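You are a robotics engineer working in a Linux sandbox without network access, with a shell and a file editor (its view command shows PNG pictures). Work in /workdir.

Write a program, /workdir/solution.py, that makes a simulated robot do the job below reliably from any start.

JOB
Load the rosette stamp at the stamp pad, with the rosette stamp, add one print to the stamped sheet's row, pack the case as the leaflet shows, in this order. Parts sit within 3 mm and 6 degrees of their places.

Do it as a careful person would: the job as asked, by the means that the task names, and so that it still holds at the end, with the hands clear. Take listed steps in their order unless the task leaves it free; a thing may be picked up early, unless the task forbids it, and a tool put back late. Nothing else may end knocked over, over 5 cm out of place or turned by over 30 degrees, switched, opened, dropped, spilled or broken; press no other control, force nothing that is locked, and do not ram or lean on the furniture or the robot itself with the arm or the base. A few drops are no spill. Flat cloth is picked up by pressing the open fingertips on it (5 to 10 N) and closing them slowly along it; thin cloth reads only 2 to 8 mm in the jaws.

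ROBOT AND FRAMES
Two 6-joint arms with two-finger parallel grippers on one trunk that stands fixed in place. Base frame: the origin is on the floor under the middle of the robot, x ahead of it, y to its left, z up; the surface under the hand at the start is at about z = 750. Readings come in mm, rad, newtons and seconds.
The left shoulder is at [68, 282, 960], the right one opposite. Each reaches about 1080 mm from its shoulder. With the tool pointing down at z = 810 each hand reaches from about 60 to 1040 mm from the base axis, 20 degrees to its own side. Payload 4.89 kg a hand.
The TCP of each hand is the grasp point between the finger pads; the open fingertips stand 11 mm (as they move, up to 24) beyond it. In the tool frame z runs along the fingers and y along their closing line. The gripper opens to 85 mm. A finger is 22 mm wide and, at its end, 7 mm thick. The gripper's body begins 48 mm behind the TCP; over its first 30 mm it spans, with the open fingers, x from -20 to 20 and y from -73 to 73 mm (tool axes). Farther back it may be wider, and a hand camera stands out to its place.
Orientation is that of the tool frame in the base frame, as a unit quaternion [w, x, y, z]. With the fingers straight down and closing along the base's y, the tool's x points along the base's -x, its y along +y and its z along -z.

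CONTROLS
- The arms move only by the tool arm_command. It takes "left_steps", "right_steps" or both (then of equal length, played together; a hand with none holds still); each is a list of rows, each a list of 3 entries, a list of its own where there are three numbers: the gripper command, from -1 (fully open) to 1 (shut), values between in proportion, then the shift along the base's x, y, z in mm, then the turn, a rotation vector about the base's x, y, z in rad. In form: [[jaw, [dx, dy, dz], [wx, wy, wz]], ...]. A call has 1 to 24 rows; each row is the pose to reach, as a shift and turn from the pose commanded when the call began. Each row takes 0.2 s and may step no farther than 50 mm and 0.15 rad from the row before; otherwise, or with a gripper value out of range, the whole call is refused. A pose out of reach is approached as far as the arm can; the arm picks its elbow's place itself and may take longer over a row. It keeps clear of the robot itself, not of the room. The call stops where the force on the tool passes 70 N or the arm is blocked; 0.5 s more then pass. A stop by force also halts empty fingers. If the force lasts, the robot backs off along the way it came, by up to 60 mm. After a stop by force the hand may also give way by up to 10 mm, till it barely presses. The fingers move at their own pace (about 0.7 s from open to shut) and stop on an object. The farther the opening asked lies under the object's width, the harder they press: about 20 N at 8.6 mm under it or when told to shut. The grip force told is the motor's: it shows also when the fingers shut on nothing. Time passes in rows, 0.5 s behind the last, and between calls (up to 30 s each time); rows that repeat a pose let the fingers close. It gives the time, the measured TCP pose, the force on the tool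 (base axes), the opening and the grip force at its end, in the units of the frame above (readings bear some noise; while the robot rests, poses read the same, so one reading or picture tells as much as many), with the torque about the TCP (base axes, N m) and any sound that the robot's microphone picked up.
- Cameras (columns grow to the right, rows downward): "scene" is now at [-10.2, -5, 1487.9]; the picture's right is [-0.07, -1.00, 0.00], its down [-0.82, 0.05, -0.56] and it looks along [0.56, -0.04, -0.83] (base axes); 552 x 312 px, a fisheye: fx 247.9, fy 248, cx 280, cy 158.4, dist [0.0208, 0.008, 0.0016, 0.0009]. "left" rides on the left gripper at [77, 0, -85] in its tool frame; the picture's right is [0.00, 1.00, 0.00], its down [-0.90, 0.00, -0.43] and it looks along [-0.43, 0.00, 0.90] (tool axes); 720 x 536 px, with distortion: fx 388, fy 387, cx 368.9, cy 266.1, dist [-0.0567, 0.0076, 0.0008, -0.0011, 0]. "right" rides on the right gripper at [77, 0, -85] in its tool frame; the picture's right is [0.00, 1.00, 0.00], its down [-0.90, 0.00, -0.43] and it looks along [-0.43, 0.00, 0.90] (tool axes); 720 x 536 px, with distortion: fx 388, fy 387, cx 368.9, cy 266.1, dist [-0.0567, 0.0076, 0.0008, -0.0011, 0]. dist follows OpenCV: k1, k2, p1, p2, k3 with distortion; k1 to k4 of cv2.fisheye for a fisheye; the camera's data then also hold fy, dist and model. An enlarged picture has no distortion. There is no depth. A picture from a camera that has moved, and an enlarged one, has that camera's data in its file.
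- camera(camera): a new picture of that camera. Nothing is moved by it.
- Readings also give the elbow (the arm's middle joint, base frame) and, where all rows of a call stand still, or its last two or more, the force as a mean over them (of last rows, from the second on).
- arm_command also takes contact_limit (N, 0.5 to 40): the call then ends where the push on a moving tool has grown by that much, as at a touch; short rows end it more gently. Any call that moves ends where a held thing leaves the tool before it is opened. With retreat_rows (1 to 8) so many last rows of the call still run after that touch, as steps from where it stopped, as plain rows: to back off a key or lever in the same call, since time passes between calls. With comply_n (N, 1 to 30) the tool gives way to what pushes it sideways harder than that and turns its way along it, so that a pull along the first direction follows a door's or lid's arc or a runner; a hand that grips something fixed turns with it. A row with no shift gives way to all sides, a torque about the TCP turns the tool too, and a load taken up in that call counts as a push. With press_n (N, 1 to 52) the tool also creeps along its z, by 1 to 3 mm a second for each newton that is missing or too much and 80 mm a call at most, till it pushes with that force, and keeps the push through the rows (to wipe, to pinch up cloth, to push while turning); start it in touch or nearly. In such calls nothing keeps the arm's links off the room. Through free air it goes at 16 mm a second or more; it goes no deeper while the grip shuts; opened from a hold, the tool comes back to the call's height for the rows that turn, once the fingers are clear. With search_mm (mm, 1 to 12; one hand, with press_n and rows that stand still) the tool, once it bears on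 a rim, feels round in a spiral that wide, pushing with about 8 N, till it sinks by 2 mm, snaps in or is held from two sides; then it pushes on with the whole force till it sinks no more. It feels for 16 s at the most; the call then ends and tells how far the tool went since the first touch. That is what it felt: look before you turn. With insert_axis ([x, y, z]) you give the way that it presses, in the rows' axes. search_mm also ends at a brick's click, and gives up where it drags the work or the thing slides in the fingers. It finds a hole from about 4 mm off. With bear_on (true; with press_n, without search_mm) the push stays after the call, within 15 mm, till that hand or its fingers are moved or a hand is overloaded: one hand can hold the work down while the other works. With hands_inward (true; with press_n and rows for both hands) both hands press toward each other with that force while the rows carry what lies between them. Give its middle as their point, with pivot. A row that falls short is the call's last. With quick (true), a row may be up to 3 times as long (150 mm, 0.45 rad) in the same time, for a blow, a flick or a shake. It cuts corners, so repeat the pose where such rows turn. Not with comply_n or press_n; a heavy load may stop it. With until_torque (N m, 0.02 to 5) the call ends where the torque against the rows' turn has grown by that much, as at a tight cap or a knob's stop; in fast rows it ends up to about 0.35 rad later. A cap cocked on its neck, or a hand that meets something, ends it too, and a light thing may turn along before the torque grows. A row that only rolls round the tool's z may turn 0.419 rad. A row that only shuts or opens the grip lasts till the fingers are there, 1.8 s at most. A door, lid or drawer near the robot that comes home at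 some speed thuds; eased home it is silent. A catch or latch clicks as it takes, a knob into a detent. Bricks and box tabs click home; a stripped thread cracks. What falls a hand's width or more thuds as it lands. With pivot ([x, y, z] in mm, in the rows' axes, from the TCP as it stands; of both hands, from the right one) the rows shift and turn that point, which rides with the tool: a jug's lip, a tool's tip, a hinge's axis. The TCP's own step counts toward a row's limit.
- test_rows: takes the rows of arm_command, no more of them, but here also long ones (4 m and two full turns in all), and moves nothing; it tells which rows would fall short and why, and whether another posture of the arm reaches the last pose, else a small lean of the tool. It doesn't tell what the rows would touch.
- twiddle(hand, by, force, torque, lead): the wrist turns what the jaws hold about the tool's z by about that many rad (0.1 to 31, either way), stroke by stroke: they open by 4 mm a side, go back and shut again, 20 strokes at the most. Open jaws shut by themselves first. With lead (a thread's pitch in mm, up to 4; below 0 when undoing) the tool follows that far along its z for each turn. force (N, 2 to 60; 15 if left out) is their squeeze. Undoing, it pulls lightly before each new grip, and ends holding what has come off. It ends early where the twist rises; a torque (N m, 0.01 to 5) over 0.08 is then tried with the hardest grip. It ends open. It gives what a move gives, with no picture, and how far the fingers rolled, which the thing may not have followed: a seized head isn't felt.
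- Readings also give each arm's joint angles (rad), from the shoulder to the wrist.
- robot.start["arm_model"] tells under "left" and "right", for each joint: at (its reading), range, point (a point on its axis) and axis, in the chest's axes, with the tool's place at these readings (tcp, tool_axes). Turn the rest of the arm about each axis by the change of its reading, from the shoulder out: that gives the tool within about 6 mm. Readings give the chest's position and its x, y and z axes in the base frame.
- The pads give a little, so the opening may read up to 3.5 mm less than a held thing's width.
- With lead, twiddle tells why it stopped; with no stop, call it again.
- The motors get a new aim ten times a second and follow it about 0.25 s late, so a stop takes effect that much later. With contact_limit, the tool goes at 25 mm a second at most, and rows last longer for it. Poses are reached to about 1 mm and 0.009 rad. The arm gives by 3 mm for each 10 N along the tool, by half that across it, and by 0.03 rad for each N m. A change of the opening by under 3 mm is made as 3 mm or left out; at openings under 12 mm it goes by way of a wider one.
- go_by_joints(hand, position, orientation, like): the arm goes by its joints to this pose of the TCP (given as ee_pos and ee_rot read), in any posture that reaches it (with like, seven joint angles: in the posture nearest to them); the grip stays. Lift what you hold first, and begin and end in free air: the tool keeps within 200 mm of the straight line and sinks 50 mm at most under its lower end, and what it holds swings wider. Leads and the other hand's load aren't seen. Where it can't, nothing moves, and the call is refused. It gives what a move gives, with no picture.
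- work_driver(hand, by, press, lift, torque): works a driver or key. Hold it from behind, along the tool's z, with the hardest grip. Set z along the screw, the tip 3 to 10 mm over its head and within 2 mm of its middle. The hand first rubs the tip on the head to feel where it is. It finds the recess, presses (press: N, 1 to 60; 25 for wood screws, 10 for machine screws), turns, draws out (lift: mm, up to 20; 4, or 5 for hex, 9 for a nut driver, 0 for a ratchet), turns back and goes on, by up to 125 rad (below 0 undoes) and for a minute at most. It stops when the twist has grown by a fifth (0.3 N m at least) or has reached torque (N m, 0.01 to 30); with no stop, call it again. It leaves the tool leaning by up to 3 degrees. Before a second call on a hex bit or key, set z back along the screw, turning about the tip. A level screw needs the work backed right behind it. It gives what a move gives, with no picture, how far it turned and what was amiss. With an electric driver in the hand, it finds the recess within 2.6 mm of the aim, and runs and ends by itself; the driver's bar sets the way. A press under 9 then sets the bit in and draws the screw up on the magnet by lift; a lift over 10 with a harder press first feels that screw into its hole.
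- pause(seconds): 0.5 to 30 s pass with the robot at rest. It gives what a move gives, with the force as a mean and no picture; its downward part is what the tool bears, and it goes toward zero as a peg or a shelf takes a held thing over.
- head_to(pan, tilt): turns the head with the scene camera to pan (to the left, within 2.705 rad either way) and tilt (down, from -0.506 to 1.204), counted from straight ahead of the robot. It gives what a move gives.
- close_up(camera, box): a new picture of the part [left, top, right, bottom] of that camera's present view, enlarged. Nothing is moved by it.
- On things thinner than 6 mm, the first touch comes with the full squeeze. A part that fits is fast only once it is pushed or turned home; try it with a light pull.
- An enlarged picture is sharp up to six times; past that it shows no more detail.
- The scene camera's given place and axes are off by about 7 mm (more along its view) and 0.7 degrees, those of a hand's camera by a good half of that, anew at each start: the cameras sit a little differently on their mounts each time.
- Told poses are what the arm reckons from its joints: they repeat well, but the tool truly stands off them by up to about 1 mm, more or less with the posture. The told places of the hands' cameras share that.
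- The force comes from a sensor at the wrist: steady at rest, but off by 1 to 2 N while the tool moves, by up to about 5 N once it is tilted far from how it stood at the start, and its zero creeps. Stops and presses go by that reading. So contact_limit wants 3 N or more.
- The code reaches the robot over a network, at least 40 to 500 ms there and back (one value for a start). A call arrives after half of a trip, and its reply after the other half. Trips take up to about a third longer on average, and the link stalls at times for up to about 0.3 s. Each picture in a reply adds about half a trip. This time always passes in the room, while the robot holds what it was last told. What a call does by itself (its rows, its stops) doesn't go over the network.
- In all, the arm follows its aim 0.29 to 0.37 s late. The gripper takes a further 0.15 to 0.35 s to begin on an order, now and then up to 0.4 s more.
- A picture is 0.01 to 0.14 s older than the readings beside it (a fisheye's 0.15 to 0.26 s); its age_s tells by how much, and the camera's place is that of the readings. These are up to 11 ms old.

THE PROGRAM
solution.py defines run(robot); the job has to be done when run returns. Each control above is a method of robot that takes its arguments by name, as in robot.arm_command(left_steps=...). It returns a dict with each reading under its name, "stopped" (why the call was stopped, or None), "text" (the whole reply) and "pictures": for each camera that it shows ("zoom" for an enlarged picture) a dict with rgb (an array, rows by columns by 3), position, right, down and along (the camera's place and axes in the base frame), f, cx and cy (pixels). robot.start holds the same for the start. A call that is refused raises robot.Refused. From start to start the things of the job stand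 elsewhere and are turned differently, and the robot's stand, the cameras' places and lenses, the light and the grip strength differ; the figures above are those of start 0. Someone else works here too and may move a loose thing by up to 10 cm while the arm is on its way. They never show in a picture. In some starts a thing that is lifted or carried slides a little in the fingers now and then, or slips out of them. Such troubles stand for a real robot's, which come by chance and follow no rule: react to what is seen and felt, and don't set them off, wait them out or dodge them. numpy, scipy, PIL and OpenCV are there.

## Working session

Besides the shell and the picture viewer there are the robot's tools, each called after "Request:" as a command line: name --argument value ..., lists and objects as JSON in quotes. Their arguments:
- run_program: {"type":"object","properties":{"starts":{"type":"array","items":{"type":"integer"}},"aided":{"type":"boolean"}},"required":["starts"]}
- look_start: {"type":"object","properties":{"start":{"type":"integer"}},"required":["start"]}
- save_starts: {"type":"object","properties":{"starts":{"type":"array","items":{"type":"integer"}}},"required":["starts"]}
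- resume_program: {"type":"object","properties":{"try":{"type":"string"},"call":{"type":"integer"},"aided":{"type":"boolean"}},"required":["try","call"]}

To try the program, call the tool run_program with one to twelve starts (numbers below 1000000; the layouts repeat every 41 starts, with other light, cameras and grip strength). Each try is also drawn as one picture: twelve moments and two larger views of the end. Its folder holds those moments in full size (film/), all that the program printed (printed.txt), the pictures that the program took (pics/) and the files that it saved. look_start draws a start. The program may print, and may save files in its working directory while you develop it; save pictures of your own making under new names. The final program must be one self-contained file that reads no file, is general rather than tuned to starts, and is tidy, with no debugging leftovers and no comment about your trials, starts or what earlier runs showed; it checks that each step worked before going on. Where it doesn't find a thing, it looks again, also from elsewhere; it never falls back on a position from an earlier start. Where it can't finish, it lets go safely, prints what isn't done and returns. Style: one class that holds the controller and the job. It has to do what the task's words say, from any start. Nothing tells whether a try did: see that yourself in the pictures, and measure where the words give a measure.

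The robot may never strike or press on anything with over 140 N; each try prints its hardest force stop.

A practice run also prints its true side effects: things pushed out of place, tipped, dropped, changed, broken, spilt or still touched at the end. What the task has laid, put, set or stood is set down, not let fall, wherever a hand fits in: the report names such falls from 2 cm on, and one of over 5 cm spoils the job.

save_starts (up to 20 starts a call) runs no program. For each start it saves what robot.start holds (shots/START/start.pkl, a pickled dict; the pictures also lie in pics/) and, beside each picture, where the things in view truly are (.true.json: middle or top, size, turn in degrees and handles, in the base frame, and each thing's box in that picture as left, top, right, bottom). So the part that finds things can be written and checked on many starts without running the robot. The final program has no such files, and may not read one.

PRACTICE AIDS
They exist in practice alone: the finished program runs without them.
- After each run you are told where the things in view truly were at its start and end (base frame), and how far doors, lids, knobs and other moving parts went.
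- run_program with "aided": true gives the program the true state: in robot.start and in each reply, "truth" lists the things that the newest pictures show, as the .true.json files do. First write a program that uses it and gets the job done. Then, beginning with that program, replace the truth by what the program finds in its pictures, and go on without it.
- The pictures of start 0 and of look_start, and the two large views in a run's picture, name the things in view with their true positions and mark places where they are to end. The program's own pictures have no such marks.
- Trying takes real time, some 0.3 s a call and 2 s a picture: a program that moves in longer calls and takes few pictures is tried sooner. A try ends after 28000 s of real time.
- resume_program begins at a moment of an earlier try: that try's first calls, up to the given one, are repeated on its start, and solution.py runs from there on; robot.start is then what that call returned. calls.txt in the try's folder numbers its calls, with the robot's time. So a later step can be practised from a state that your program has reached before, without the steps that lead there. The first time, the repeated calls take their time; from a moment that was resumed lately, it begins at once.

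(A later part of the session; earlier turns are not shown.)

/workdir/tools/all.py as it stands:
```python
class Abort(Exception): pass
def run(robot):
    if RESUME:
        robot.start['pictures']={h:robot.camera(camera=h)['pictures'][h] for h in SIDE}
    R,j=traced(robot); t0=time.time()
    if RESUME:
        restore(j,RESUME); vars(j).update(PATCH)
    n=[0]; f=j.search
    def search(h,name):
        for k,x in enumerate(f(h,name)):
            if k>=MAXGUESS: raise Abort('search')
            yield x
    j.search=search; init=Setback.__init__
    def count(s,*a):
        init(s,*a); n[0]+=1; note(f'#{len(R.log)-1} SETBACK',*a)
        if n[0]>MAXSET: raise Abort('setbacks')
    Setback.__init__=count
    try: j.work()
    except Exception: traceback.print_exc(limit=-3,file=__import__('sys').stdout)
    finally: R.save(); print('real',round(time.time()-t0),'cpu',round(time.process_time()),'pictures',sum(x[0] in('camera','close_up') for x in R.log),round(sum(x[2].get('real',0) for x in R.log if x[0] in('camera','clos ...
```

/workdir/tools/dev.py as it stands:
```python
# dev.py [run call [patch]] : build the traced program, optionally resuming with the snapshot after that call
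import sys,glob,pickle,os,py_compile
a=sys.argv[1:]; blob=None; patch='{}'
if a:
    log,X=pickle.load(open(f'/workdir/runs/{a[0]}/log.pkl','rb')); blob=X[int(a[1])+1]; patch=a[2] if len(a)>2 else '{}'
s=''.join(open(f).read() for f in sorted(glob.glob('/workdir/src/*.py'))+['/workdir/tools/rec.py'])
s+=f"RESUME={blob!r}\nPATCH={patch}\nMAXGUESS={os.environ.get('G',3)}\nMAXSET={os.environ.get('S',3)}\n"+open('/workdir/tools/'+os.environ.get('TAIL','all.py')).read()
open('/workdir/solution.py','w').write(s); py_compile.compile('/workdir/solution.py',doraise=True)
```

View /tmp/m.png

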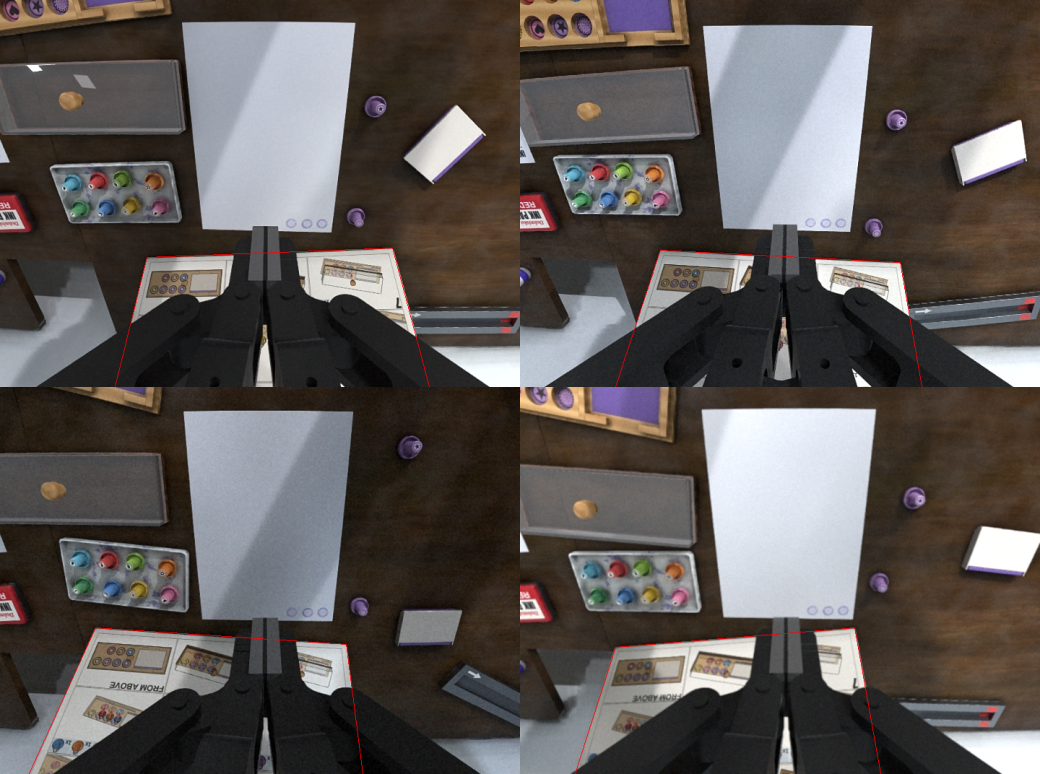

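```bash
cd /workdir; S=30 G=14 TAIL=drop.py python3 tools/dev.py; rm -rf /tmp/src_033; cp -r src /tmp/src_033
```

```text
(no output)
```

Request:
run_program --starts '[157,158,159,160,161,162,163,164,165,166]' --aided true

```text
start 157: the program ran to its end; ended at 1192 s after 432 calls; force stops 0; side effects: none; picture: runs/033_start157/film.png
truly, at the start (base frame, mm): rosette stamp middle [784.0, 228.0, 763.0], turned -111.0 degrees; stamp pad middle [712.0, 364.0, 757.0], turned -43.0 degrees; stamped sheet middle [672.0, 59.0, 750.0], its own corners [[524.0, 165.0, 750.0], [523.0, -45.0, 750.0], [820.0, -46.0, 750.0], [821.0, 164.0, 750.0]], 100% lying open; stamp case middle [475.0, -205.0, 756.0], turned -98.0 degrees; stamp pad lid middle [711.0, 363.0, 758.0], turned -43.0 degrees; star stamp middle [589.0, 278.0, 763.0], turned 29.0 degrees; heart stamp middle [766.0, -128.0, 767.0], turned -62.0 degrees; sun stamp middle [762.0, -175.0, 767.0], turned -98.0 degrees; moon stamp middle [765.0, -216.0, 767.0], turned -69.0 degrees; flower stamp middle [724.0, -129.0, 767.0], turned -62.0 degrees; arrow stamp middle [719.0, -216.0, 767.0], turned -79.0 degrees; clear hood middle [619.0, -184.0, 778.0], turned -88.0 degrees; leaf stamp middle [718.0, -177.0, 767.0], turned -65.0 degrees; drop stamp middle [721.0, -259.0, 767.0], turned -113.0 degrees; picture stamp tray middle [743.0, -195.0, 756.0], turned -91.0 degrees; tick stamp middle [765.0, -262.0, 767.0], turned -92.0 degrees
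truly, at the end (base frame, mm): rosette stamp middle [494.0, -214.0, 769.0], turned 82.0 degrees; stamp pad middle [484.0, -138.0, 763.0], turned -99.0 degrees; stamped sheet middle [672.0, 59.0, 750.0], its own corners [[524.0, 165.0, 750.0], [523.0, -45.0, 750.0], [820.0, -46.0, 750.0], [821.0, 164.0, 750.0]], 100% lying open; stamp case middle [475.0, -205.0, 756.0], turned -98.0 degrees; stamp pad lid middle [483.0, -138.0, 764.0], turned -98.0 degrees; star stamp middle [489.0, -246.0, 769.0], turned -26.0 degrees; heart stamp middle [714.0, -237.0, 771.0], turned -32.0 degrees; sun stamp middle [762.0, -175.0, 767.0], turned -98.0 degrees; moon stamp middle [765.0, -216.0, 767.0], turned -69.0 degrees; flower stamp middle [723.0, -129.0, 767.0], turned -62.0 degrees; arrow stamp middle [719.0, -216.0, 767.0], turned -79.0 degrees; clear hood middle [619.0, -184.0, 778.0], turned -88.0 degrees; rocker blotter middle [530.0, -615.0, 778.0], turned -84.0 degrees; seal press lever middle [570.0, -863.0, 832.0], turned to -0.0 degrees (shut 0.0, open 31.0); phrase stamp middle [630.0, -585.0, 794.0], turned -95.0 degrees; seal press die middle [570.0, -807.0, 770.0], slid to -0.0 (shut 0.0, open 4.0)
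truly, parts that move: red ink pad lid turns from 0 (shut) to 125 (open) degrees: -0 at the start, -0 to -0 on the way, -0 at the end; phrase stamp wheel turns from 0 (shut) to 270 (open) degrees: 0 at the start, 0 to 0 on the way, 0 at the end; blue ink pad lid turns from 0 (shut) to 125 (open) degrees: -0 at the start, -0 to -0 on the way, -0 at the end; seal press lever turns from 0 (shut) to 31 (open) degrees: -0 at the start, -0 to -0 on the way, -0 at the end; seal press die slides from 0 (shut) to 4 (open) mm: -0 at the start, -0 to -0 on the way, -0 at the end
Trying again: the pad is not where it was seen.
Trying again: the heart slipped out of the fingers.
Trying again: the heart is nowhere to be seen.
Trying again: the heart is nowhere to be seen.
Trying again: the heart is nowhere to be seen.
Trying again: the heart is nowhere to be seen.
Trying again: the heart is nowhere to be seen.
Trying again: the heart is nowhere to be seen.
Trying again: the heart is nowhere to be seen.
Trying again: the heart is nowhere to be seen.
Stopped: the heart is nowhere to be seen.
Not done: pack the heart; pack the sun; pack the moon; pack the flower; pack the arrow; pack the hood.
real 1418 cpu 383

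start 158: the program ran to its end; ended at 827 s after 409 calls; force stops 0; side effects: none; picture: runs/033_start158/film.png
truly, at the start (base frame, mm): rosette stamp middle [756.0, 204.0, 763.0], turned -113.0 degrees; stamp pad middle [801.0, 298.0, 757.0], turned -48.0 degrees; stamped sheet middle [722.0, 59.0, 750.0], its own corners [[574.0, 165.0, 750.0], [573.0, -45.0, 750.0], [870.0, -46.0, 750.0], [871.0, 164.0, 750.0]], 100% lying open; stamp case middle [520.0, -211.0, 756.0], turned -69.0 degrees; stamp pad lid middle [800.0, 297.0, 758.0], turned -48.0 degrees; star stamp middle [616.0, 228.0, 763.0], turned -170.0 degrees; heart stamp middle [814.0, -95.0, 767.0], turned -55.0 degrees; sun stamp middle [817.0, -142.0, 767.0], turned -91.0 degrees; moon stamp middle [825.0, -182.0, 767.0], turned -61.0 degrees; flower stamp middle [772.0, -102.0, 767.0], turned -54.0 degrees; arrow stamp middle [779.0, -188.0, 767.0], turned -71.0 degrees; clear hood middle [673.0, -188.0, 778.0], turned -89.0 degrees; invoice middle [655.0, -425.0, 750.0], its own corners [[546.0, -357.0, 750.0], [554.0, -505.0, 750.0], [764.0, -494.0, 750.0], [756.0, -346.0, 750.0]], 100% lying open; drop stamp middle [787.0, -231.0, 767.0], turned -105.0 degrees; leaf stamp middle [773.0, -150.0, 767.0], turned -58.0 degrees; tick stamp middle [830.0, -228.0, 767.0], turned -85.0 degrees
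truly, at the end (base frame, mm): rosette stamp middle [540.0, -208.0, 769.0], turned 111.0 degrees; stamp pad middle [495.0, -148.0, 763.0], turned -69.0 degrees; stamped sheet middle [722.0, 59.0, 750.0], its own corners [[574.0, 165.0, 750.0], [573.0, -45.0, 750.0], [870.0, -46.0, 750.0], [871.0, 164.0, 750.0]], 100% lying open; stamp case middle [520.0, -211.0, 756.0], turned -69.0 degrees; stamp pad lid middle [494.0, -149.0, 764.0], turned -68.0 degrees; star stamp middle [553.0, -240.0, 769.0], turned 147.0 degrees; heart stamp middle [565.0, -270.0, 769.0], turned -68.0 degrees; sun stamp middle [577.0, -301.0, 769.0], turned -128.0 degrees; moon stamp middle [504.0, -223.0, 769.0], turned -67.0 degrees; flower stamp middle [516.0, -255.0, 769.0], turned 147.0 degrees; arrow stamp middle [528.0, -285.0, 769.0], turned -69.0 degrees; clear hood middle [521.0, -210.0, 784.0], turned -69.0 degrees; rocker blotter middle [580.0, -615.0, 778.0], turned -84.0 degrees; seal press lever middle [620.0, -863.0, 832.0], turned to -0.0 degrees (shut 0.0, open 31.0); seal press die middle [620.0, -807.0, 770.0], slid to -0.0 (shut 0.0, open 4.0); phrase stamp middle [680.0, -585.0, 794.0], turned -95.0 degrees
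truly, parts that move: red ink pad lid turns from 0 (shut) to 125 (open) degrees: -0 at the start, -0 to -0 on the way, -0 at the end; seal press lever turns from 0 (shut) to 31 (open) degrees: -0 at the start, -0 to -0 on the way, -0 at the end; seal press die slides from 0 (shut) to 4 (open) mm: -0 at the start, -0 to -0 on the way, -0 at the end
Trying again: the lid slipped out of the fingers.
Trying again: the rosette slipped out of the fingers.
Trying again: the fingers did not close on the rosette.
Trying again: the heart slipped out of the fingers.
Trying again: the fingers did not get down to the heart.
Trying again: the moon slipped out of the fingers.
Trying again: the flower slipped out of the fingers.
Trying again: the fingers did not get down to the flower.
The print is made and the case is packed.
real 925 cpu 120

start 159: the program ran to its end; ended at 1333 s after 450 calls; force stops 0; side effects: none; picture: runs/033_start159/film.png
truly, at the start (base frame, mm): rosette stamp middle [841.0, 268.0, 763.0], turned -112.0 degrees; stamp pad middle [818.0, 407.0, 757.0], turned -75.0 degrees; stamped sheet middle [772.0, 109.0, 750.0], its own corners [[624.0, 215.0, 750.0], [623.0, 5.0, 750.0], [920.0, 4.0, 750.0], [921.0, 214.0, 750.0]], 100% lying open; stamp case middle [596.0, -133.0, 756.0], turned -95.0 degrees; stamp pad lid middle [817.0, 407.0, 758.0], turned -75.0 degrees; star stamp middle [783.0, 239.0, 763.0], turned 172.0 degrees; heart stamp middle [858.0, -68.0, 767.0], turned -54.0 degrees; sun stamp middle [860.0, -114.0, 767.0], turned -90.0 degrees; moon stamp middle [869.0, -155.0, 767.0], turned -61.0 degrees; flower stamp middle [816.0, -75.0, 767.0], turned -54.0 degrees; arrow stamp middle [823.0, -161.0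, 767.0], turned -71.0 degrees; clear hood middle [720.0, -147.0, 778.0], turned -89.0 degrees; leaf stamp middle [817.0, -123.0, 767.0], turned -57.0 degrees; invoice middle [705.0, -375.0, 750.0], its own corners [[596.0, -307.0, 750.0], [604.0, -455.0, 750.0], [814.0, -444.0, 750.0], [806.0, -296.0, 750.0]], 100% lying open; drop stamp middle [831.0, -204.0, 767.0], turned -105.0 degrees; picture stamp tray middle [844.0, -137.0, 756.0], turned -83.0 degrees
truly, at the end (base frame, mm): rosette stamp middle [616.0, -140.0, 769.0], turned -95.0 degrees; stamp pad middle [602.0, -66.0, 763.0], turned -95.0 degrees; stamped sheet middle [772.0, 109.0, 750.0], its own corners [[624.0, 215.0, 750.0], [623.0, 5.0, 750.0], [920.0, 4.0, 750.0], [921.0, 214.0, 750.0]], 100% lying open; stamp case middle [596.0, -133.0, 756.0], turned -95.0 degrees; stamp pad lid middle [601.0, -66.0, 764.0], turned -95.0 degrees; star stamp middle [613.0, -173.0, 769.0], turned 122.0 degrees; heart stamp middle [610.0, -206.0, 769.0], turned -94.0 degrees; sun stamp middle [560.0, -205.0, 770.0], turned -85.0 degrees; arrow stamp middle [823.0, -161.0, 767.0], turned -71.0 degrees; clear hood middle [720.0, -147.0, 778.0], turned -89.0 degrees; rocker blotter middle [630.0, -565.0, 778.0], turned -84.0 degrees; seal press lever middle [670.0, -813.0, 832.0], turned to -0.0 degrees (shut 0.0, open 31.0)
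truly, parts that move: red ink pad lid turns from 0 (shut) to 125 (open) degrees: -0 at the start, -0 to -0 on the way, -0 at the end; seal press lever turns from 0 (shut) to 31 (open) degrees: -0 at the start, -0 to -0 on the way, -0 at the end; pre-inked stamp top slides from 0 (shut) to 8 (open) mm: -0 at the start, -0 to -0 on the way, -0 at the end; numbering machine knob slides from 0 (shut) to 15 (open) mm: -0 at the start, -0 to -0 on the way, -0 at the end
Trying again: the pad slipped out of the fingers.
Trying again: the pad slipped out of the fingers.
Trying again: the fingers did not close on the lid.
Trying again: the sun slipped out of the fingers.
Trying again: the sun is nowhere to be seen.
Trying again: the sun is nowhere to be seen.
Trying again: the sun is nowhere to be seen.
Trying again: the sun is nowhere to be seen.
Trying again: the sun is nowhere to be seen.
Trying again: the sun is nowhere to be seen.
Trying again: the sun is nowhere to be seen.
Trying again: the sun is nowhere to be seen.
Stopped: the sun is nowhere to be seen.
Not done: pack the sun; pack the moon; pack the flower; pack the arrow; pack the hood.
real 1458 cpu 363

start 160: the program ran to its end; ended at 755 s after 375 calls; force stops 0; side effects: none; picture: runs/033_start160/film.png
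truly, at the start (base frame, mm): rosette stamp middle [754.0, 264.0, 763.0], turned 87.0 degrees; stamp pad middle [758.0, 379.0, 757.0], turned -72.0 degrees; stamped sheet middle [672.0, 109.0, 750.0], its own corners [[524.0, 215.0, 750.0], [523.0, 5.0, 750.0], [820.0, 4.0, 750.0], [821.0, 214.0, 750.0]], 100% lying open; stamp case middle [447.0, -151.0, 756.0], turned 128.0 degrees; stamp pad lid middle [757.0, 378.0, 758.0], turned -72.0 degrees; star stamp middle [630.0, 311.0, 763.0], turned 26.0 degrees; heart stamp middle [771.0, -85.0, 767.0], turned -57.0 degrees; sun stamp middle [772.0, -131.0, 767.0], turned -93.0 degrees; moon stamp middle [778.0, -172.0, 767.0], turned -64.0 degrees; flower stamp middle [729.0, -90.0, 767.0], turned -57.0 degrees; arrow stamp middle [732.0, -176.0, 767.0], turned -74.0 degrees; clear hood middle [627.0, -148.0, 778.0], turned -90.0 degrees; leaf stamp middle [727.0, -138.0, 767.0], turned -60.0 degrees; drop stamp middle [738.0, -219.0, 767.0], turned -108.0 degrees; picture stamp tray middle [754.0, -153.0, 756.0], turned -86.0 degrees; tick stamp middle [782.0, -218.0, 767.0], turned -87.0 degrees
truly, at the end (base frame, mm): rosette stamp middle [427.0, -160.0, 769.0], turned 128.0 degrees; stamp pad middle [488.0, -205.0, 763.0], turned 128.0 degrees; stamped sheet middle [672.0, 109.0, 750.0], its own corners [[524.0, 215.0, 750.0], [523.0, 5.0, 750.0], [820.0, 4.0, 750.0], [821.0, 214.0, 750.0]], 100% lying open; stamp case middle [447.0, -151.0, 756.0], turned 128.0 degrees; stamp pad lid middle [489.0, -204.0, 764.0], turned 128.0 degrees; star stamp middle [407.0, -133.0, 769.0], turned -16.0 degrees; heart stamp middle [387.0, -106.0, 769.0], turned 128.0 degrees; sun stamp middle [367.0, -82.0, 769.0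], turned -112.0 degrees; flower stamp middle [439.0, -109.0, 769.0], turned -88.0 degrees; arrow stamp middle [419.0, -83.0, 769.0], turned 128.0 degrees; clear hood middle [447.0, -151.0, 784.0], turned -52.0 degrees; seal press lever middle [570.0, -813.0, 832.0], turned to -0.0 degrees (shut 0.0, open 31.0); rocker blotter middle [530.0, -565.0, 778.0], turned -84.0 degrees; seal press die middle [570.0, -757.0, 770.0], slid to -0.0 (shut 0.0, open 4.0); seal press middle [570.0, -805.0, 778.0], turned 180.0 degrees; phrase stamp middle [630.0, -535.0, 794.0], turned -95.0 degrees
truly, parts that move: red ink pad lid turns from 0 (shut) to 125 (open) degrees: -0 at the start, -0 to -0 on the way, -0 at the end; seal press lever turns from 0 (shut) to 31 (open) degrees: -0 at the start, -0 to -0 on the way, -0 at the end; phrase stamp wheel turns from 0 (shut) to 270 (open) degrees: 0 at the start, 0 to 0 on the way, 0 at the end; pre-inked stamp top slides from 0 (shut) to 8 (open) mm: -0 at the start, -0 to -0 on the way, -0 at the end; blue ink pad lid turns from 0 (shut) to 125 (open) degrees: -0 at the start, -0 to -0 on the way, -0 at the end; seal press die slides from 0 (shut) to 4 (open) mm: -0 at the start, -0 to -0 on the way, -0 at the end
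Trying again: the rosette is not where it was seen.
Trying again: the pad slipped out of the fingers.
Trying again: the hood slipped out of the fingers.
The print is made and the case is packed.
real 815 cpu 92

start 161: the program ran to its end; ended at 1098 s after 493 calls; force stops 0; side effects: none; picture: runs/033_start161/film.png
truly, at the start (base frame, mm): rosette stamp middle [813.0, 262.0, 763.0], turned -122.0 degrees; stamp pad middle [917.0, 355.0, 757.0], turned -93.0 degrees; stamped sheet middle [772.0, 110.0, 750.0], its own corners [[624.0, 215.0, 750.0], [623.0, 5.0, 750.0], [920.0, 4.0, 750.0], [921.0, 214.0, 750.0]], 100% lying open; stamp case middle [603.0, -154.0, 756.0], turned -82.0 degrees; stamp pad lid middle [916.0, 355.0, 758.0], turned -93.0 degrees; star stamp middle [866.0, 243.0, 763.0], turned -175.0 degrees; heart stamp middle [877.0, -58.0, 767.0], turned -61.0 degrees; sun stamp middle [874.0, -104.0, 767.0], turned -97.0 degrees; moon stamp middle [877.0, -146.0, 767.0], turned -68.0 degrees; flower stamp middle [834.0, -60.0, 767.0], turned -61.0 degrees; arrow stamp middle [831.0, -146.0, 767.0], turned -78.0 degrees; clear hood middle [733.0, -163.0, 778.0], turned -88.0 degrees; invoice middle [705.0, -375.0, 750.0], its own corners [[596.0, -307.0, 750.0], [604.0, -454.0, 750.0], [814.0, -443.0, 750.0], [806.0, -296.0, 750.0]], 100% lying open; drop stamp middle [834.0, -190.0, 767.0], turned -112.0 degrees; leaf stamp middle [829.0, -108.0, 767.0], turned -64.0 degrees
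truly, at the end (base frame, mm): rosette stamp middle [624.0, -158.0, 769.0], turned -82.0 degrees; stamp pad middle [593.0, -87.0, 763.0], turned -81.0 degrees; stamped sheet middle [774.0, 114.0, 750.0], its own corners [[625.0, 218.0, 750.0], [626.0, 8.0, 750.0], [923.0, 10.0, 750.0], [922.0, 220.0, 750.0]], 100% lying open; stamp case middle [603.0, -154.0, 756.0], turned -82.0 degrees; stamp pad lid middle [591.0, -87.0, 764.0], turned -82.0 degrees; star stamp middle [628.0, -190.0, 769.0], turned 134.0 degrees; heart stamp middle [633.0, -222.0, 769.0], turned -82.0 degrees; sun stamp middle [638.0, -256.0, 769.0], turned -172.0 degrees; moon stamp middle [584.0, -163.0, 769.0], turned -82.0 degrees; flower stamp middle [589.0, -196.0, 769.0], turned -154.0 degrees; arrow stamp middle [594.0, -229.0, 769.0], turned -82.0 degrees; clear hood middle [603.0, -155.0, 784.0], turned -82.0 degrees; rocker blotter middle [630.0, -565.0, 778.0], turned -84.0 degrees; seal press lever middle [670.0, -812.0, 832.0], turned to -0.0 degrees (shut 0.0, open 31.0)
truly, parts that move: red ink pad lid turns from 0 (shut) to 125 (open) degrees: -0 at the start, -0 to -0 on the way, -0 at the end; seal press lever turns from 0 (shut) to 31 (open) degrees: -0 at the start, -0 to -0 on the way, -0 at the end
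Trying again: the lid slipped out of the fingers.
Trying again: the lid slipped out of the fingers.
Trying again: the rosette slipped out of the fingers.
Trying again: the fingers did not get down to the rosette.
Trying again: the rosette slipped out of the fingers.
Trying again: the sheet has been moved.
Trying again: the hood slipped out of the fingers.
The print is made and the case is packed.
real 1107 cpu 150

start 162: the program ran to its end; ended at 922 s after 476 calls; force stops 0; side effects: none; picture: runs/033_start162/film.png
truly, at the start (base frame, mm): rosette stamp middle [876.0, 221.0, 763.0], turned -106.0 degrees; stamp pad middle [879.0, 315.0, 757.0], turned -30.0 degrees; stamped sheet middle [822.0, 9.0, 750.0], its own corners [[674.0, 115.0, 750.0], [673.0, -95.0, 750.0], [970.0, -96.0, 750.0], [971.0, 114.0, 750.0]], 100% lying open; stamp case middle [616.0, -261.0, 756.0], turned -94.0 degrees; stamp pad lid middle [878.0, 314.0, 758.0], turned -30.0 degrees; star stamp middle [787.0, 240.0, 763.0], turned -77.0 degrees; heart stamp middle [930.0, -152.0, 767.0], turned -62.0 degrees; sun stamp middle [927.0, -198.0, 767.0], turned -98.0 degrees; moon stamp middle [929.0, -240.0, 767.0], turned -69.0 degrees; flower stamp middle [888.0, -153.0, 767.0], turned -62.0 degrees; arrow stamp middle [883.0, -240.0, 767.0], turned -79.0 degrees; clear hood middle [792.0, -253.0, 778.0], turned -91.0 degrees; leaf stamp middle [882.0, -201.0, 767.0], turned -65.0 degrees; drop stamp middle [885.0, -283.0, 767.0], turned -113.0 degrees; picture stamp tray middle [907.0, -219.0, 756.0], turned -91.0 degrees; invoice middle [755.0, -475.0, 750.0], its own corners [[646.0, -407.0, 750.0], [654.0, -555.0, 750.0], [864.0, -544.0, 750.0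], [856.0, -396.0, 750.0]], 100% lying open
truly, at the end (base frame, mm): rosette stamp middle [635.0, -268.0, 769.0], turned 86.0 degrees; stamp pad middle [620.0, -194.0, 763.0], turned -94.0 degrees; stamped sheet middle [822.0, 9.0, 750.0], its own corners [[674.0, 115.0, 750.0], [673.0, -95.0, 750.0], [970.0, -96.0, 750.0], [971.0, 114.0, 750.0]], 100% lying open; stamp case middle [616.0, -261.0, 756.0], turned -94.0 degrees; stamp pad lid middle [619.0, -193.0, 764.0], turned -94.0 degrees; star stamp middle [632.0, -301.0, 769.0], turned -167.0 degrees; heart stamp middle [631.0, -334.0, 769.0], turned -95.0 degrees; sun stamp middle [627.0, -366.0, 769.0], turned -154.0 degrees; moon stamp middle [595.0, -264.0, 769.0], turned -94.0 degrees; flower stamp middle [593.0, -297.0, 769.0], turned -22.0 degrees; arrow stamp middle [591.0, -331.0, 769.0], turned -95.0 degrees; clear hood middle [747.0, -240.0, 778.0], turned -90.0 degrees; rocker blotter middle [680.0, -665.0, 778.0], turned -84.0 degrees
truly, parts that move: red ink pad lid turns from 0 (shut) to 125 (open) degrees: -0 at the start, -0 to -0 on the way, -0 at the end; phrase stamp wheel turns from 0 (shut) to 270 (open) degrees: 0 at the start, 0 to 0 on the way, 0 at the end
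Trying again: the pad slipped out of the fingers.
Trying again: the rosette slipped out of the fingers.
Trying again: the hood is not where it was seen.
Trying again: the hood is not where it was seen.
Trying again: there is no way to take the hood.
Trying again: there is no way to take the hood.
Trying again: there is no way to take the hood.
Trying again: there is no way to take the hood.
Trying again: there is no way to take the hood.
Trying again: there is no way to take the hood.
Trying again: there is no way to take the hood.
Stopped: there is no way to take the hood.
Not done: pack the hood.
real 1032 cpu 152

start 163: the program ran to its end; ended at 914 s after 386 calls; force stops 0; side effects: none; picture: runs/033_start163/film.png
truly, at the start (base frame, mm): rosette stamp middle [900.0, 259.0, 763.0], turned -154.0 degrees; stamp pad middle [885.0, 377.0, 757.0], turned -75.0 degrees; stamped sheet middle [772.0, 109.0, 750.0], its own corners [[624.0, 215.0, 750.0], [623.0, 5.0, 750.0], [920.0, 4.0, 750.0], [921.0, 214.0, 750.0]], 100% lying open; stamp case middle [546.0, -118.0, 756.0], turned 78.0 degrees; stamp pad lid middle [884.0, 376.0, 758.0], turned -75.0 degrees; star stamp middle [784.0, 288.0, 763.0], turned -167.0 degrees; heart stamp middle [879.0, -62.0, 767.0], turned -69.0 degrees; sun stamp middle [870.0, -108.0, 767.0], turned -105.0 degrees; moon stamp middle [868.0, -150.0, 767.0], turned -75.0 degrees; flower stamp middle [836.0, -59.0, 767.0], turned -68.0 degrees; arrow stamp middle [822.0, -144.0, 767.0], turned -85.0 degrees; clear hood middle [695.0, -148.0, 778.0], turned -90.0 degrees; drop stamp middle [819.0, -188.0, 767.0], turned -119.0 degrees; leaf stamp middle [825.0, -106.0, 767.0], turned -72.0 degrees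; invoice middle [705.0, -375.0, 750.0], its own corners [[596.0, -307.0, 750.0], [604.0, -455.0, 750.0], [814.0, -444.0, 750.0], [806.0, -296.0, 750.0]], 100% lying open; picture stamp tray middle [849.0, -126.0, 756.0], turned -97.0 degrees
truly, at the end (base frame, mm): rosette stamp middle [528.0, -109.0, 769.0], turned 78.0 degrees; stamp pad middle [533.0, -184.0, 763.0], turned 78.0 degrees; stamped sheet middle [772.0, 109.0, 750.0], its own corners [[624.0, 215.0, 750.0], [623.0, 5.0, 750.0], [920.0, 4.0, 750.0], [921.0, 214.0, 750.0]], 100% lying open; stamp case middle [546.0, -118.0, 756.0], turned 78.0 degrees; stamp pad lid middle [535.0, -184.0, 764.0], turned 78.0 degrees; star stamp middle [535.0, -76.0, 769.0], turned 150.0 degrees; arrow stamp middle [758.0, -128.0, 761.0], turned -109.0 degrees; clear hood middle [695.0, -148.0, 778.0], turned -90.0 degrees; rocker blotter middle [630.0, -565.0, 778.0], turned -84.0 degrees; seal press lever middle [670.0, -813.0, 832.0], turned to -0.0 degrees (shut 0.0, open 31.0)
truly, parts that move: red ink pad lid turns from 0 (shut) to 125 (open) degrees: -0 at the start, -0 to -0 on the way, -0 at the end; pre-inked stamp top slides from 0 (shut) to 8 (open) mm: -0 at the start, -0 to -0 on the way, -0 at the end; blue ink pad lid turns from 0 (shut) to 125 (open) degrees: -0 at the start, -0 to -0 on the way, -0 at the end; seal press lever turns from 0 (shut) to 31 (open) degrees: -0 at the start, -0 to -0 on the way, -0 at the end
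Trying again: the lid slipped out of the fingers.
Trying again: the pad slipped out of the fingers.
Trying again: the rosette slipped out of the fingers.
Trying again: the rosette slipped out of the fingers.
Trying again: the star slipped out of the fingers.
Trying again: the arrow slipped out of the fingers.
Trying again: the arrow lies on its side.
Trying again: the arrow lies on its side.
Trying again: the arrow lies on its side.
Trying again: the arrow lies on its side.
Trying again: the arrow lies on its side.
Trying again: the arrow lies on its side.
Trying again: the arrow lies on its side.
Trying again: the arrow lies on its side.
Stopped: the arrow lies on its side.
Not done: pack the arrow; pack the hood.
real 959 cpu 152

start 164: the program ran to its end; ended at 712 s after 320 calls; force stops 0; side effects: none; picture: runs/033_start164/film.png
truly, at the start (base frame, mm): rosette stamp middle [869.0, 141.0, 763.0], turned -109.0 degrees; stamp pad middle [818.0, 233.0, 757.0], turned -59.0 degrees; stamped sheet middle [772.0, 9.0, 750.0], its own corners [[624.0, 115.0, 750.0], [623.0, -95.0, 750.0], [920.0, -96.0, 750.0], [921.0, 114.0, 750.0]], 100% lying open; stamp case middle [561.0, -235.0, 756.0], turned -85.0 degrees; stamp pad lid middle [817.0, 233.0, 758.0], turned -59.0 degrees; star stamp middle [627.0, 168.0, 763.0], turned -60.0 degrees; heart stamp middle [880.0, -197.0, 767.0], turned -70.0 degrees; sun stamp middle [870.0, -243.0, 767.0], turned -106.0 degrees; moon stamp middle [867.0, -284.0, 767.0], turned -77.0 degrees; flower stamp middle [838.0, -193.0, 767.0], turned -70.0 degrees; arrow stamp middle [822.0, -278.0, 767.0], turned -87.0 degrees; clear hood middle [706.0, -248.0, 778.0], turned -82.0 degrees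; drop stamp middle [817.0, -321.0, 767.0], turned -121.0 degrees; leaf stamp middle [826.0, -239.0, 767.0], turned -73.0 degrees; tick stamp middle [860.0, -330.0, 767.0], turned -100.0 degrees; invoice middle [705.0, -475.0, 750.0], its own corners [[596.0, -407.0, 750.0], [604.0, -555.0, 750.0], [814.0, -544.0, 750.0], [806.0, -396.0, 750.0]], 100% lying open
truly, at the end (base frame, mm): rosette stamp middle [540.0, 152.0, 763.0], turned 133.0 degrees; stamp pad middle [555.0, -167.0, 763.0], turned -85.0 degrees; stamped sheet middle [772.0, 9.0, 750.0], its own corners [[624.0, 115.0, 750.0], [623.0, -95.0, 750.0], [920.0, -96.0, 750.0], [921.0, 114.0, 750.0]], 100% lying open; stamp case middle [561.0, -235.0, 756.0], turned -85.0 degrees; stamp pad lid middle [554.0, -167.0, 764.0], turned -85.0 degrees; star stamp middle [628.0, 174.0, 763.0], turned -92.0 degrees; heart stamp middle [880.0, -197.0, 767.0], turned -70.0 degrees; sun stamp middle [870.0, -243.0, 767.0], turned -106.0 degrees; moon stamp middle [867.0, -284.0, 767.0], turned -77.0 degrees; flower stamp middle [838.0, -193.0, 767.0], turned -70.0 degrees; arrow stamp middle [822.0, -278.0, 767.0], turned -87.0 degrees; clear hood middle [706.0, -248.0, 778.0], turned -82.0 degrees; rocker blotter middle [630.0, -665.0, 778.0], turned -84.0 degrees
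truly, parts that move: red ink pad lid turns from 0 (shut) to 125 (open) degrees: -0 at the start, -0 to -0 on the way, -0 at the end
Trying again: the pad slipped out of the fingers.
Trying again: the pad slipped out of the fingers.
Trying again: the pad slipped out of the fingers.
Trying again: the lid slipped out of the fingers.
Trying again: the rosette slipped out of the fingers.
Trying again: the fingers did not get down to the rosette.
Trying again: the fingers did not get down to the rosette.
Trying again: the fingers did not get down to the rosette.
Trying again: the fingers did not get down to the rosette.
Trying again: the fingers did not get down to the rosette.
Trying again: the fingers did not get down to the rosette.
Trying again: the fingers did not get down to the rosette.
Trying again: the fingers did not get down to the rosette.
Stopped: the fingers did not get down to the rosette.
Not done: pack the rosette; pack the star; find the stamps in the tray; pack the heart; pack the sun; pack the moon; pack the flower; pack the arrow; pack the hood.
real 710 cpu 100

start 165: the program ran to its end; ended at 1403 s after 495 calls; force stops 0; side effects: none; picture: runs/033_start165/film.png
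truly, at the start (base frame, mm): rosette stamp middle [835.0, 108.0, 763.0], turned -130.0 degrees; stamp pad middle [925.0, 215.0, 757.0], turned -89.0 degrees; stamped sheet middle [772.0, -41.0, 750.0], its own corners [[624.0, 65.0, 750.0], [623.0, -145.0, 750.0], [920.0, -146.0, 750.0], [921.0, 64.0, 750.0]], 100% lying open; stamp case middle [552.0, -278.0, 756.0], turned -93.0 degrees; stamp pad lid middle [923.0, 215.0, 758.0], turned -89.0 degrees; star stamp middle [752.0, 164.0, 763.0], turned 61.0 degrees; heart stamp middle [876.0, -233.0, 767.0], turned -64.0 degrees; sun stamp middle [871.0, -279.0, 767.0], turned -100.0 degrees; moon stamp middle [873.0, -321.0, 767.0], turned -70.0 degrees; flower stamp middle [834.0, -233.0, 767.0], turned -63.0 degrees; arrow stamp middle [827.0, -319.0, 767.0], turned -80.0 degrees; clear hood middle [736.0, -277.0, 778.0], turned -89.0 degrees; leaf stamp middle [827.0, -281.0, 767.0], turned -67.0 degrees; drop stamp middle [828.0, -363.0, 767.0], turned -114.0 degrees; picture stamp tray middle [852.0, -299.0, 756.0], turned -92.0 degrees; invoice middle [705.0, -525.0, 750.0], its own corners [[596.0, -457.0, 750.0], [604.0, -605.0, 750.0], [814.0, -594.0, 750.0], [806.0, -446.0, 750.0]], 100% lying open
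truly, at the end (base frame, mm): rosette stamp middle [571.0, -285.0, 769.0], turned 87.0 degrees; stamp pad middle [555.0, -210.0, 763.0], turned -93.0 degrees; stamped sheet middle [772.0, -41.0, 750.0], its own corners [[624.0, 65.0, 750.0], [623.0, -145.0, 750.0], [920.0, -146.0, 750.0], [921.0, 64.0, 750.0]], 100% lying open; stamp case middle [552.0, -278.0, 756.0], turned -93.0 degrees; stamp pad lid middle [554.0, -210.0, 764.0], turned -93.0 degrees; star stamp middle [570.0, -318.0, 769.0], turned -21.0 degrees; heart stamp middle [568.0, -351.0, 769.0], turned -94.0 degrees; sun stamp middle [566.0, -384.0, 769.0], turned -153.0 degrees; moon stamp middle [532.0, -282.0, 769.0], turned -93.0 degrees; flower stamp middle [535.0, -337.0, 770.0], turned -39.0 degrees; arrow stamp middle [827.0, -320.0, 767.0], turned -80.0 degrees; clear hood middle [736.0, -277.0, 778.0], turned -89.0 degrees; rocker blotter middle [630.0, -715.0, 778.0], turned -84.0 degrees
truly, parts that move: red ink pad lid turns from 0 (shut) to 125 (open) degrees: -0 at the start, -0 to -0 on the way, -0 at the end; phrase stamp wheel turns from 0 (shut) to 270 (open) degrees: 0 at the start, 0 to 0 on the way, 0 at the end; blue ink pad lid turns from 0 (shut) to 125 (open) degrees: -0 at the start, -0 to -0 on the way, -0 at the end
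Trying again: the lid slipped out of the fingers.
Trying again: the pad is not where it was seen.
Trying again: the lid slipped out of the fingers.
Trying again: the flower slipped out of the fingers.
Trying again: the flower is nowhere to be seen.
Trying again: the flower is nowhere to be seen.
Trying again: the flower is nowhere to be seen.
Trying again: the flower is nowhere to be seen.
Trying again: the flower is nowhere to be seen.
Trying again: the flower is nowhere to be seen.
Trying again: the flower is nowhere to be seen.
Trying again: the flower is nowhere to be seen.
Stopped: the flower is nowhere to be seen.
Not done: pack the flower; pack the arrow; pack the hood.
real 1520 cpu 404

start 166: the program ran to its end; ended at 720 s after 304 calls; force stops 0; side effects: none; picture: runs/033_start166/film.png
truly, at the start (base frame, mm): rosette stamp middle [846.0, 258.0, 763.0], turned -105.0 degrees; stamp pad middle [718.0, 374.0, 757.0], turned -26.0 degrees; stamped sheet middle [722.0, 109.0, 750.0], its own corners [[574.0, 215.0, 750.0], [573.0, 5.0, 750.0], [870.0, 4.0, 750.0], [871.0, 214.0, 750.0]], 100% lying open; stamp case middle [516.0, -160.0, 756.0], turned -86.0 degrees; stamp pad lid middle [718.0, 372.0, 758.0], turned -26.0 degrees; star stamp middle [690.0, 266.0, 763.0], turned 90.0 degrees; heart stamp middle [827.0, -58.0, 767.0], turned -61.0 degrees; sun stamp middle [824.0, -104.0, 767.0], turned -97.0 degrees; moon stamp middle [827.0, -146.0, 767.0], turned -68.0 degrees; flower stamp middle [784.0, -60.0, 767.0], turned -61.0 degrees; arrow stamp middle [781.0, -146.0, 767.0], turned -78.0 degrees; clear hood middle [663.0, -157.0, 778.0], turned -86.0 degrees; leaf stamp middle [779.0, -108.0, 767.0], turned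 -64.0 degrees; drop stamp middle [784.0, -190.0, 767.0], turned -112.0 degrees; invoice middle [655.0, -375.0, 750.0], its own corners [[546.0, -307.0, 750.0], [554.0, -455.0, 750.0], [764.0, -444.0, 750.0], [756.0, -296.0, 750.0]], 100% lying open; picture stamp tray middle [805.0, -125.0, 756.0], turned -90.0 degrees
truly, at the end (base frame, mm): rosette stamp middle [537.0, -165.0, 769.0], turned 94.0 degrees; stamp pad middle [512.0, -92.0, 763.0], turned -86.0 degrees; stamped sheet middle [722.0, 109.0, 750.0], its own corners [[574.0, 215.0, 750.0], [573.0, 5.0, 750.0], [870.0, 4.0, 750.0], [871.0, 214.0, 750.0]], 100% lying open; stamp case middle [516.0, -160.0, 756.0], turned -86.0 degrees; stamp pad lid middle [511.0, -92.0, 764.0], turned -86.0 degrees; star stamp middle [539.0, -197.0, 769.0], turned 57.0 degrees; heart stamp middle [541.0, -230.0, 769.0], turned -87.0 degrees; sun stamp middle [544.0, -263.0, 769.0], turned -177.0 degrees; moon stamp middle [497.0, -167.0, 769.0], turned -85.0 degrees; flower stamp middle [600.0, -38.0, 761.0], turned 30.0 degrees; clear hood middle [663.0, -157.0, 778.0], turned -86.0 degrees; rocker blotter middle [580.0, -565.0, 778.0], turned -84.0 degrees; seal press lever middle [620.0, -813.0, 832.0], turned to -0.0 degrees (shut 0.0, open 31.0); seal press die middle [620.0, -757.0, 770.0], slid to -0.0 (shut 0.0, open 4.0); seal press middle [620.0, -805.0, 778.0], turned 180.0 degrees; phrase stamp middle [680.0, -535.0, 794.0], turned -95.0 degrees
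truly, parts that move: red ink pad lid turns from 0 (shut) to 125 (open) degrees: -0 at the start, -0 to -0 on the way, -0 at the end; seal press lever turns from 0 (shut) to 31 (open) degrees: -0 at the start, -0 to -0 on the way, -0 at the end; phrase stamp wheel turns from 0 (shut) to 270 (open) degrees: 0 at the start, 0 to 0 on the way, 0 at the end; pre-inked stamp top slides from 0 (shut) to 8 (open) mm: -0 at the start, -0 to -0 on the way, -0 at the end; blue ink pad lid turns from 0 (shut) to 125 (open) degrees: -0 at the start, -0 to -0 on the way, -0 at the end; seal press die slides from 0 (shut) to 4 (open) mm: -0 at the start, -0 to -0 on the way, -0 at the end
Trying again: the pad slipped out of the fingers.
Trying again: the flower slipped out of the fingers.
Trying again: the flower lies on its side.
Trying again: the flower lies on its side.
Trying again: the flower lies on its side.
Trying again: the flower lies on its side.
Trying again: the flower lies on its side.
Trying again: the flower lies on its side.
Trying again: the flower lies on its side.
Trying again: the flower lies on its side.
Stopped: the flower lies on its side.
Not done: pack the flower; pack the arrow; pack the hood.
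real 775 cpu 123
```

```bash
cd /workdir; echo 162; grep -n "hood" runs/033_start162/trace.txt | cut -c1-150 | head -30; echo 164; awk '/DROP rosette/{c=1} c' runs/033_start164/trace.txt | cut -c1-150 | head -24; echo 166;  awk '/DROP flower/{c=1} c' runs/033_start166/trace.txt | cut -c1-150 | head -14; for s in 157 159 165; do echo $s; grep -A8 "DROP \(heart\|sun\|flower\)" runs/033_start$s/trace.txt | cut -c1-150 | tail -9; done
```

```text
162
2:#13 t30 exam hood True [791.5 -252.8 750.4 | 88.4 t0.0] 0.93 true [792.0, -253.0] 750.0 -91.0 t0
146:#313 t692 exam hood True [791.7 -252.6 750.7 | 88.4 t0.0] 0.93 true [792.0, -253.0] 750.0 -91.0 t0
164:#325 t709 exam hood True [791.6 -252.9 750.8 | 88.4 t0.0] 0.93 true [792.0, -253.0] 750.0 -91.0 t0
165:#325 t709 grip hood ('right', [-90.0, -0.0, 0.0], [0.0, 0.0, 62.0])
166:#327 t712  still hood False [791.6 -252.9 750.8 | 88.4 t0.0] 0.10 true [747.0, -240.0] 750.0 -90.0 t0
167:#327 SETBACK the hood is not where it was seen
168:>> Trying again: the hood is not where it was seen.
169:#329 t715 exam hood False guess [791.6 -252.9 750.8 | 88.4 t0.0] 0.23 true [747.0, -240.0] 750.0 -90.0 t0
170:#333 t727 exam hood True [746.8 -245.4 750.6 | -90.1 t0.0] 0.81 true [747.0, -240.0] 750.0 -90.0 t0
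188:#345 t743 exam hood True [746.7 -245.6 750.6 | -90.1 t0.0] 0.87 true [747.0, -240.0] 750.0 -90.0 t0
189:#345 t743 grip hood ('right', [90.0, -0.0, 0.0], [-0.0, -0.0, 62.0])
190:#347 t747  still hood False [746.7 -245.6 750.6 | -90.1 t0.0] 0.80 true [747.0, -240.0] 750.0 -90.0 t0
191:#347 SETBACK the hood is not where it was seen
192:>> Trying again: the hood is not where it was seen.
193:#349 t750 exam hood True [747.1 -245.6 750.6 | -90.2 t0.0] 0.87 true [747.0, -240.0] 750.0 -90.0 t0
211:#361 t766 exam hood True [747.2 -245.3 750.6 | -90.1 t0.0] 0.87 true [747.0, -240.0] 750.0 -90.0 t0
212:#361 t766 grip hood ('right', [90.0, -0.0, 0.0], [-0.0, -0.0, 62.0])
213:#363 t768 exam hood True [747.2 -245.4 750.9 | -90.2 t0.0] 0.87 true [747.0, -240.0] 750.0 -90.0 t0
214:#363 t768 grip hood None
215:#363 SETBACK there is no way to take the hood
216:>> Trying again: there is no way to take the hood.
217:#365 t771 exam hood True [746.9 -245.6 750.5 | -90.1 t0.0] 0.87 true [747.0, -240.0] 750.0 -90.0 t0
235:#377 t787 exam hood True [747.6 -245.6 750.7 | -90.1 t0.0] 0.87 true [747.0, -240.0] 750.0 -90.0 t0
236:#377 t787 grip hood ('right', [90.0, -0.0, 0.0], [-0.0, -0.0, 62.0])
237:#379 t789 exam hood True [746.9 -245.4 750.6 | -90.2 t0.0] 0.87 true [747.0, -240.0] 750.0 -90.0 t0
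238:#379 t789 grip hood None
239:#379 SETBACK there is no way to take the hood
240:>> Trying again: there is no way to take the hood.
241:#381 t792 exam hood True [746.9 -245.5 750.6 | -90.2 t0.0] 0.87 true [747.0, -240.0] 750.0 -90.0 t0
259:#393 t808 exam hood True [747.1 -245.3 750.5 | -90.1 t0.0] 0.87 true [747.0, -240.0] 750.0 -90.0 t0
164
#222 DROP rosette  [554.1 104.5 792.2 | -41.8 t0.1]
#224 SETBACK the rosette slipped out of the fingers
>> Trying again: the rosette slipped out of the fingers.
#226 t454 exam rosette False guess [555.1 104.5 750.0 | -41.8 t0.0] 1.00 true [578.0, 183.0] 739.0 174.0 t111
#230 t460 exam rosette True [582.1 194.4 765.5 | 71.2 t111.6] 1.00 true [578.0, 183.0] 739.0 174.0 t111
#232 t468 spot [537.2 40.8 750.0 | 0.0 t0.0]
#232 t468 grip rosette ('left', [0.0, -90.0, 0.0], [-22.0, 0.0, 21.0])
#234 t473  still rosette True [581.6 194.3 765.5 | 71.0 t111.4] 1.00 true [578.0, 183.0] 739.0 174.0 t111
#237 SETBACK the fingers did not get down to the rosette
>> Trying again: the fingers did not get down to the rosette.
#239 t484 exam rosette True [573.8 201.4 765.5 | 67.7 t111.6] 0.99 true [569.0, 190.0] 742.0 161.0 t111
#241 t493 spot [537.2 40.8 750.0 | 0.0 t0.0]
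#241 t493 grip rosette ('left', [180.0, 90.0, -0.0], [-22.0, -0.0, 21.0])
#243 t498  still rosette True [573.6 201.8 765.0 | 67.7 t109.6] 0.99 true [569.0, 190.0] 742.0 161.0 t111
#246 SETBACK the fingers did not get down to the rosette
>> Trying again: the fingers did not get down to the rosette.
#248 t507 exam rosette True [570.1 205.9 765.1 | 67.0 t111.2] 0.99 true [565.0, 195.0] 741.0 161.0 t110
#250 t516 spot [537.2 40.8 750.0 | 0.0 t0.0]
#250 t516 grip rosette ('right', [180.0, 90.0, -0.0], [-22.0, -0.0, 21.0])
#254 t528  still rosette True [569.7 206.4 765.4 | 66.8 t109.6] 0.99 true [565.0, 195.0] 741.0 161.0 t110
   #256 STOP stopped in row 1 (right hand): the held thing left the tool; the commanded pose is now the measured one
#257 SETBACK the fingers did not get down to the rosette
>> Trying again: the fingers did not get down to the rosette.
#260 t543 exam rosette True [573.8 205.9 765.2 | 76.4 t111.2] 1.00 true [571.0, 194.0] 741.0 171.0 t110
166
#261 DROP flower  [579.3 -160.2 802.4 | 44.5 t0.3]
#263 SETBACK the flower slipped out of the fingers
>> Trying again: the flower slipped out of the fingers.
#265 t583 exam flower False guess [579.3 -160.1 750.0 | 44.5 t0.0] 1.00 true [600.0, -38.0] 738.0 30.0 t110
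#269 t589 exam flower True [596.8 -25.9 765.7 | 107.8 t110.8] 1.00 true [600.0, -38.0] 738.0 30.0 t110
#271 t600 spot [487.6 141.0 750.0 | 0.0 t0.0]
#271 t600 grip flower None
#271 t600 grip flower None
#271 t600 grip flower None
#271 SETBACK the flower lies on its side
>> Trying again: the flower lies on its side.
#273 t603 exam flower True [596.5 -25.9 765.3 | 107.8 t111.0] 1.00 true [600.0, -38.0] 738.0 30.0 t110
#275 t614 spot [487.6 141.0 750.0 | 0.0 t0.0]
#275 t614 grip flower None
157
#212 DROP heart laid [608.3 -212.9 857.7 | -106.3 t65.6]
#215 SETBACK the heart slipped out of the fingers
>> Trying again: the heart slipped out of the fingers.
#217 t476 exam heart False guess [608.1 -212.8 750.0 | -106.3 t0.0] 1.00 true [714.0, -237.0] 748.0 -32.0 t47
#221 t482 exam heart False guess [777.6 -380.8 750.0 | 0.0 t0.0] 1.00 true [714.0, -237.0] 748.0 -32.0 t47
#223 t487 exam heart False guess [716.1 -241.3 750.0 | 0.0 t0.0] 0.87 true [714.0, -237.0] 748.0 -32.0 t47
#225 t499 exam heart False guess [486.6 -278.8 750.0 | 0.0 t0.0] 1.00 true [714.0, -237.0] 748.0 -32.0 t47
#229 t513 exam heart False guess [714.0 -240.0 750.0 | 0.0 t0.0] 0.79 true [714.0, -237.0] 748.0 -32.0 t47
#231 t528 exam heart False guess [777.0 -376.5 750.0 | 0.0 t0.0] 0.46 true [714.0, -237.0] 748.0 -32.0 t47
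159
#266 DROP sun laid [616.4 -234.8 842.4 | 52.6 t65.9]
#269 SETBACK the sun slipped out of the fingers
>> Trying again: the sun slipped out of the fingers.
#271 t664 exam sun False guess [616.7 -234.8 750.0 | 52.5 t0.0] 0.92 true [560.0, -205.0] 755.0 -85.0 t90
#275 t678 exam sun False guess [609.2 -237.8 750.0 | 0.0 t0.0] 0.98 true [560.0, -205.0] 755.0 -85.0 t90
#277 t689 exam sun False guess [561.2 -206.3 750.0 | 0.0 t0.0] 0.68 true [560.0, -205.0] 755.0 -85.0 t90
#281 t705 exam sun False guess [610.5 -237.0 750.0 | 0.0 t0.0] 1.00 true [560.0, -205.0] 755.0 -85.0 t90
#287 t725 exam sun False guess [560.5 -205.5 750.0 | 0.0 t0.0] 0.73 true [560.0, -205.0] 755.0 -85.0 t90
#289 SETBACK the sun is nowhere to be seen
165
#291 DROP flower laid [530.4 -314.6 858.4 | -118.2 t65.7]
   #292 SOUND ['heard: thud']
#294 SETBACK the flower slipped out of the fingers
>> Trying again: the flower slipped out of the fingers.
#296 t687 exam flower False guess [529.9 -315.4 750.0 | -118.2 t0.0] 0.58 true [535.0, -337.0] 754.0 -39.0 t90
#300 t701 exam flower False guess [534.4 -334.9 750.0 | 0.0 t0.0] 0.60 true [535.0, -337.0] 754.0 -39.0 t90
#302 t712 exam flower False guess [529.9 -313.9 750.0 | 0.0 t0.0] 0.55 true [535.0, -337.0] 754.0 -39.0 t90
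#308 t730 exam flower False guess [603.0 188.0 750.0 | 0.0 t0.0] 0.38 true [535.0, -337.0] 754.0 -39.0 t90
#312 t746 exam flower False guess [454.0 -1.5 750.0 | 0.0 t0.0] 0.23 true [535.0, -337.0] 754.0 -39.0 t90
```

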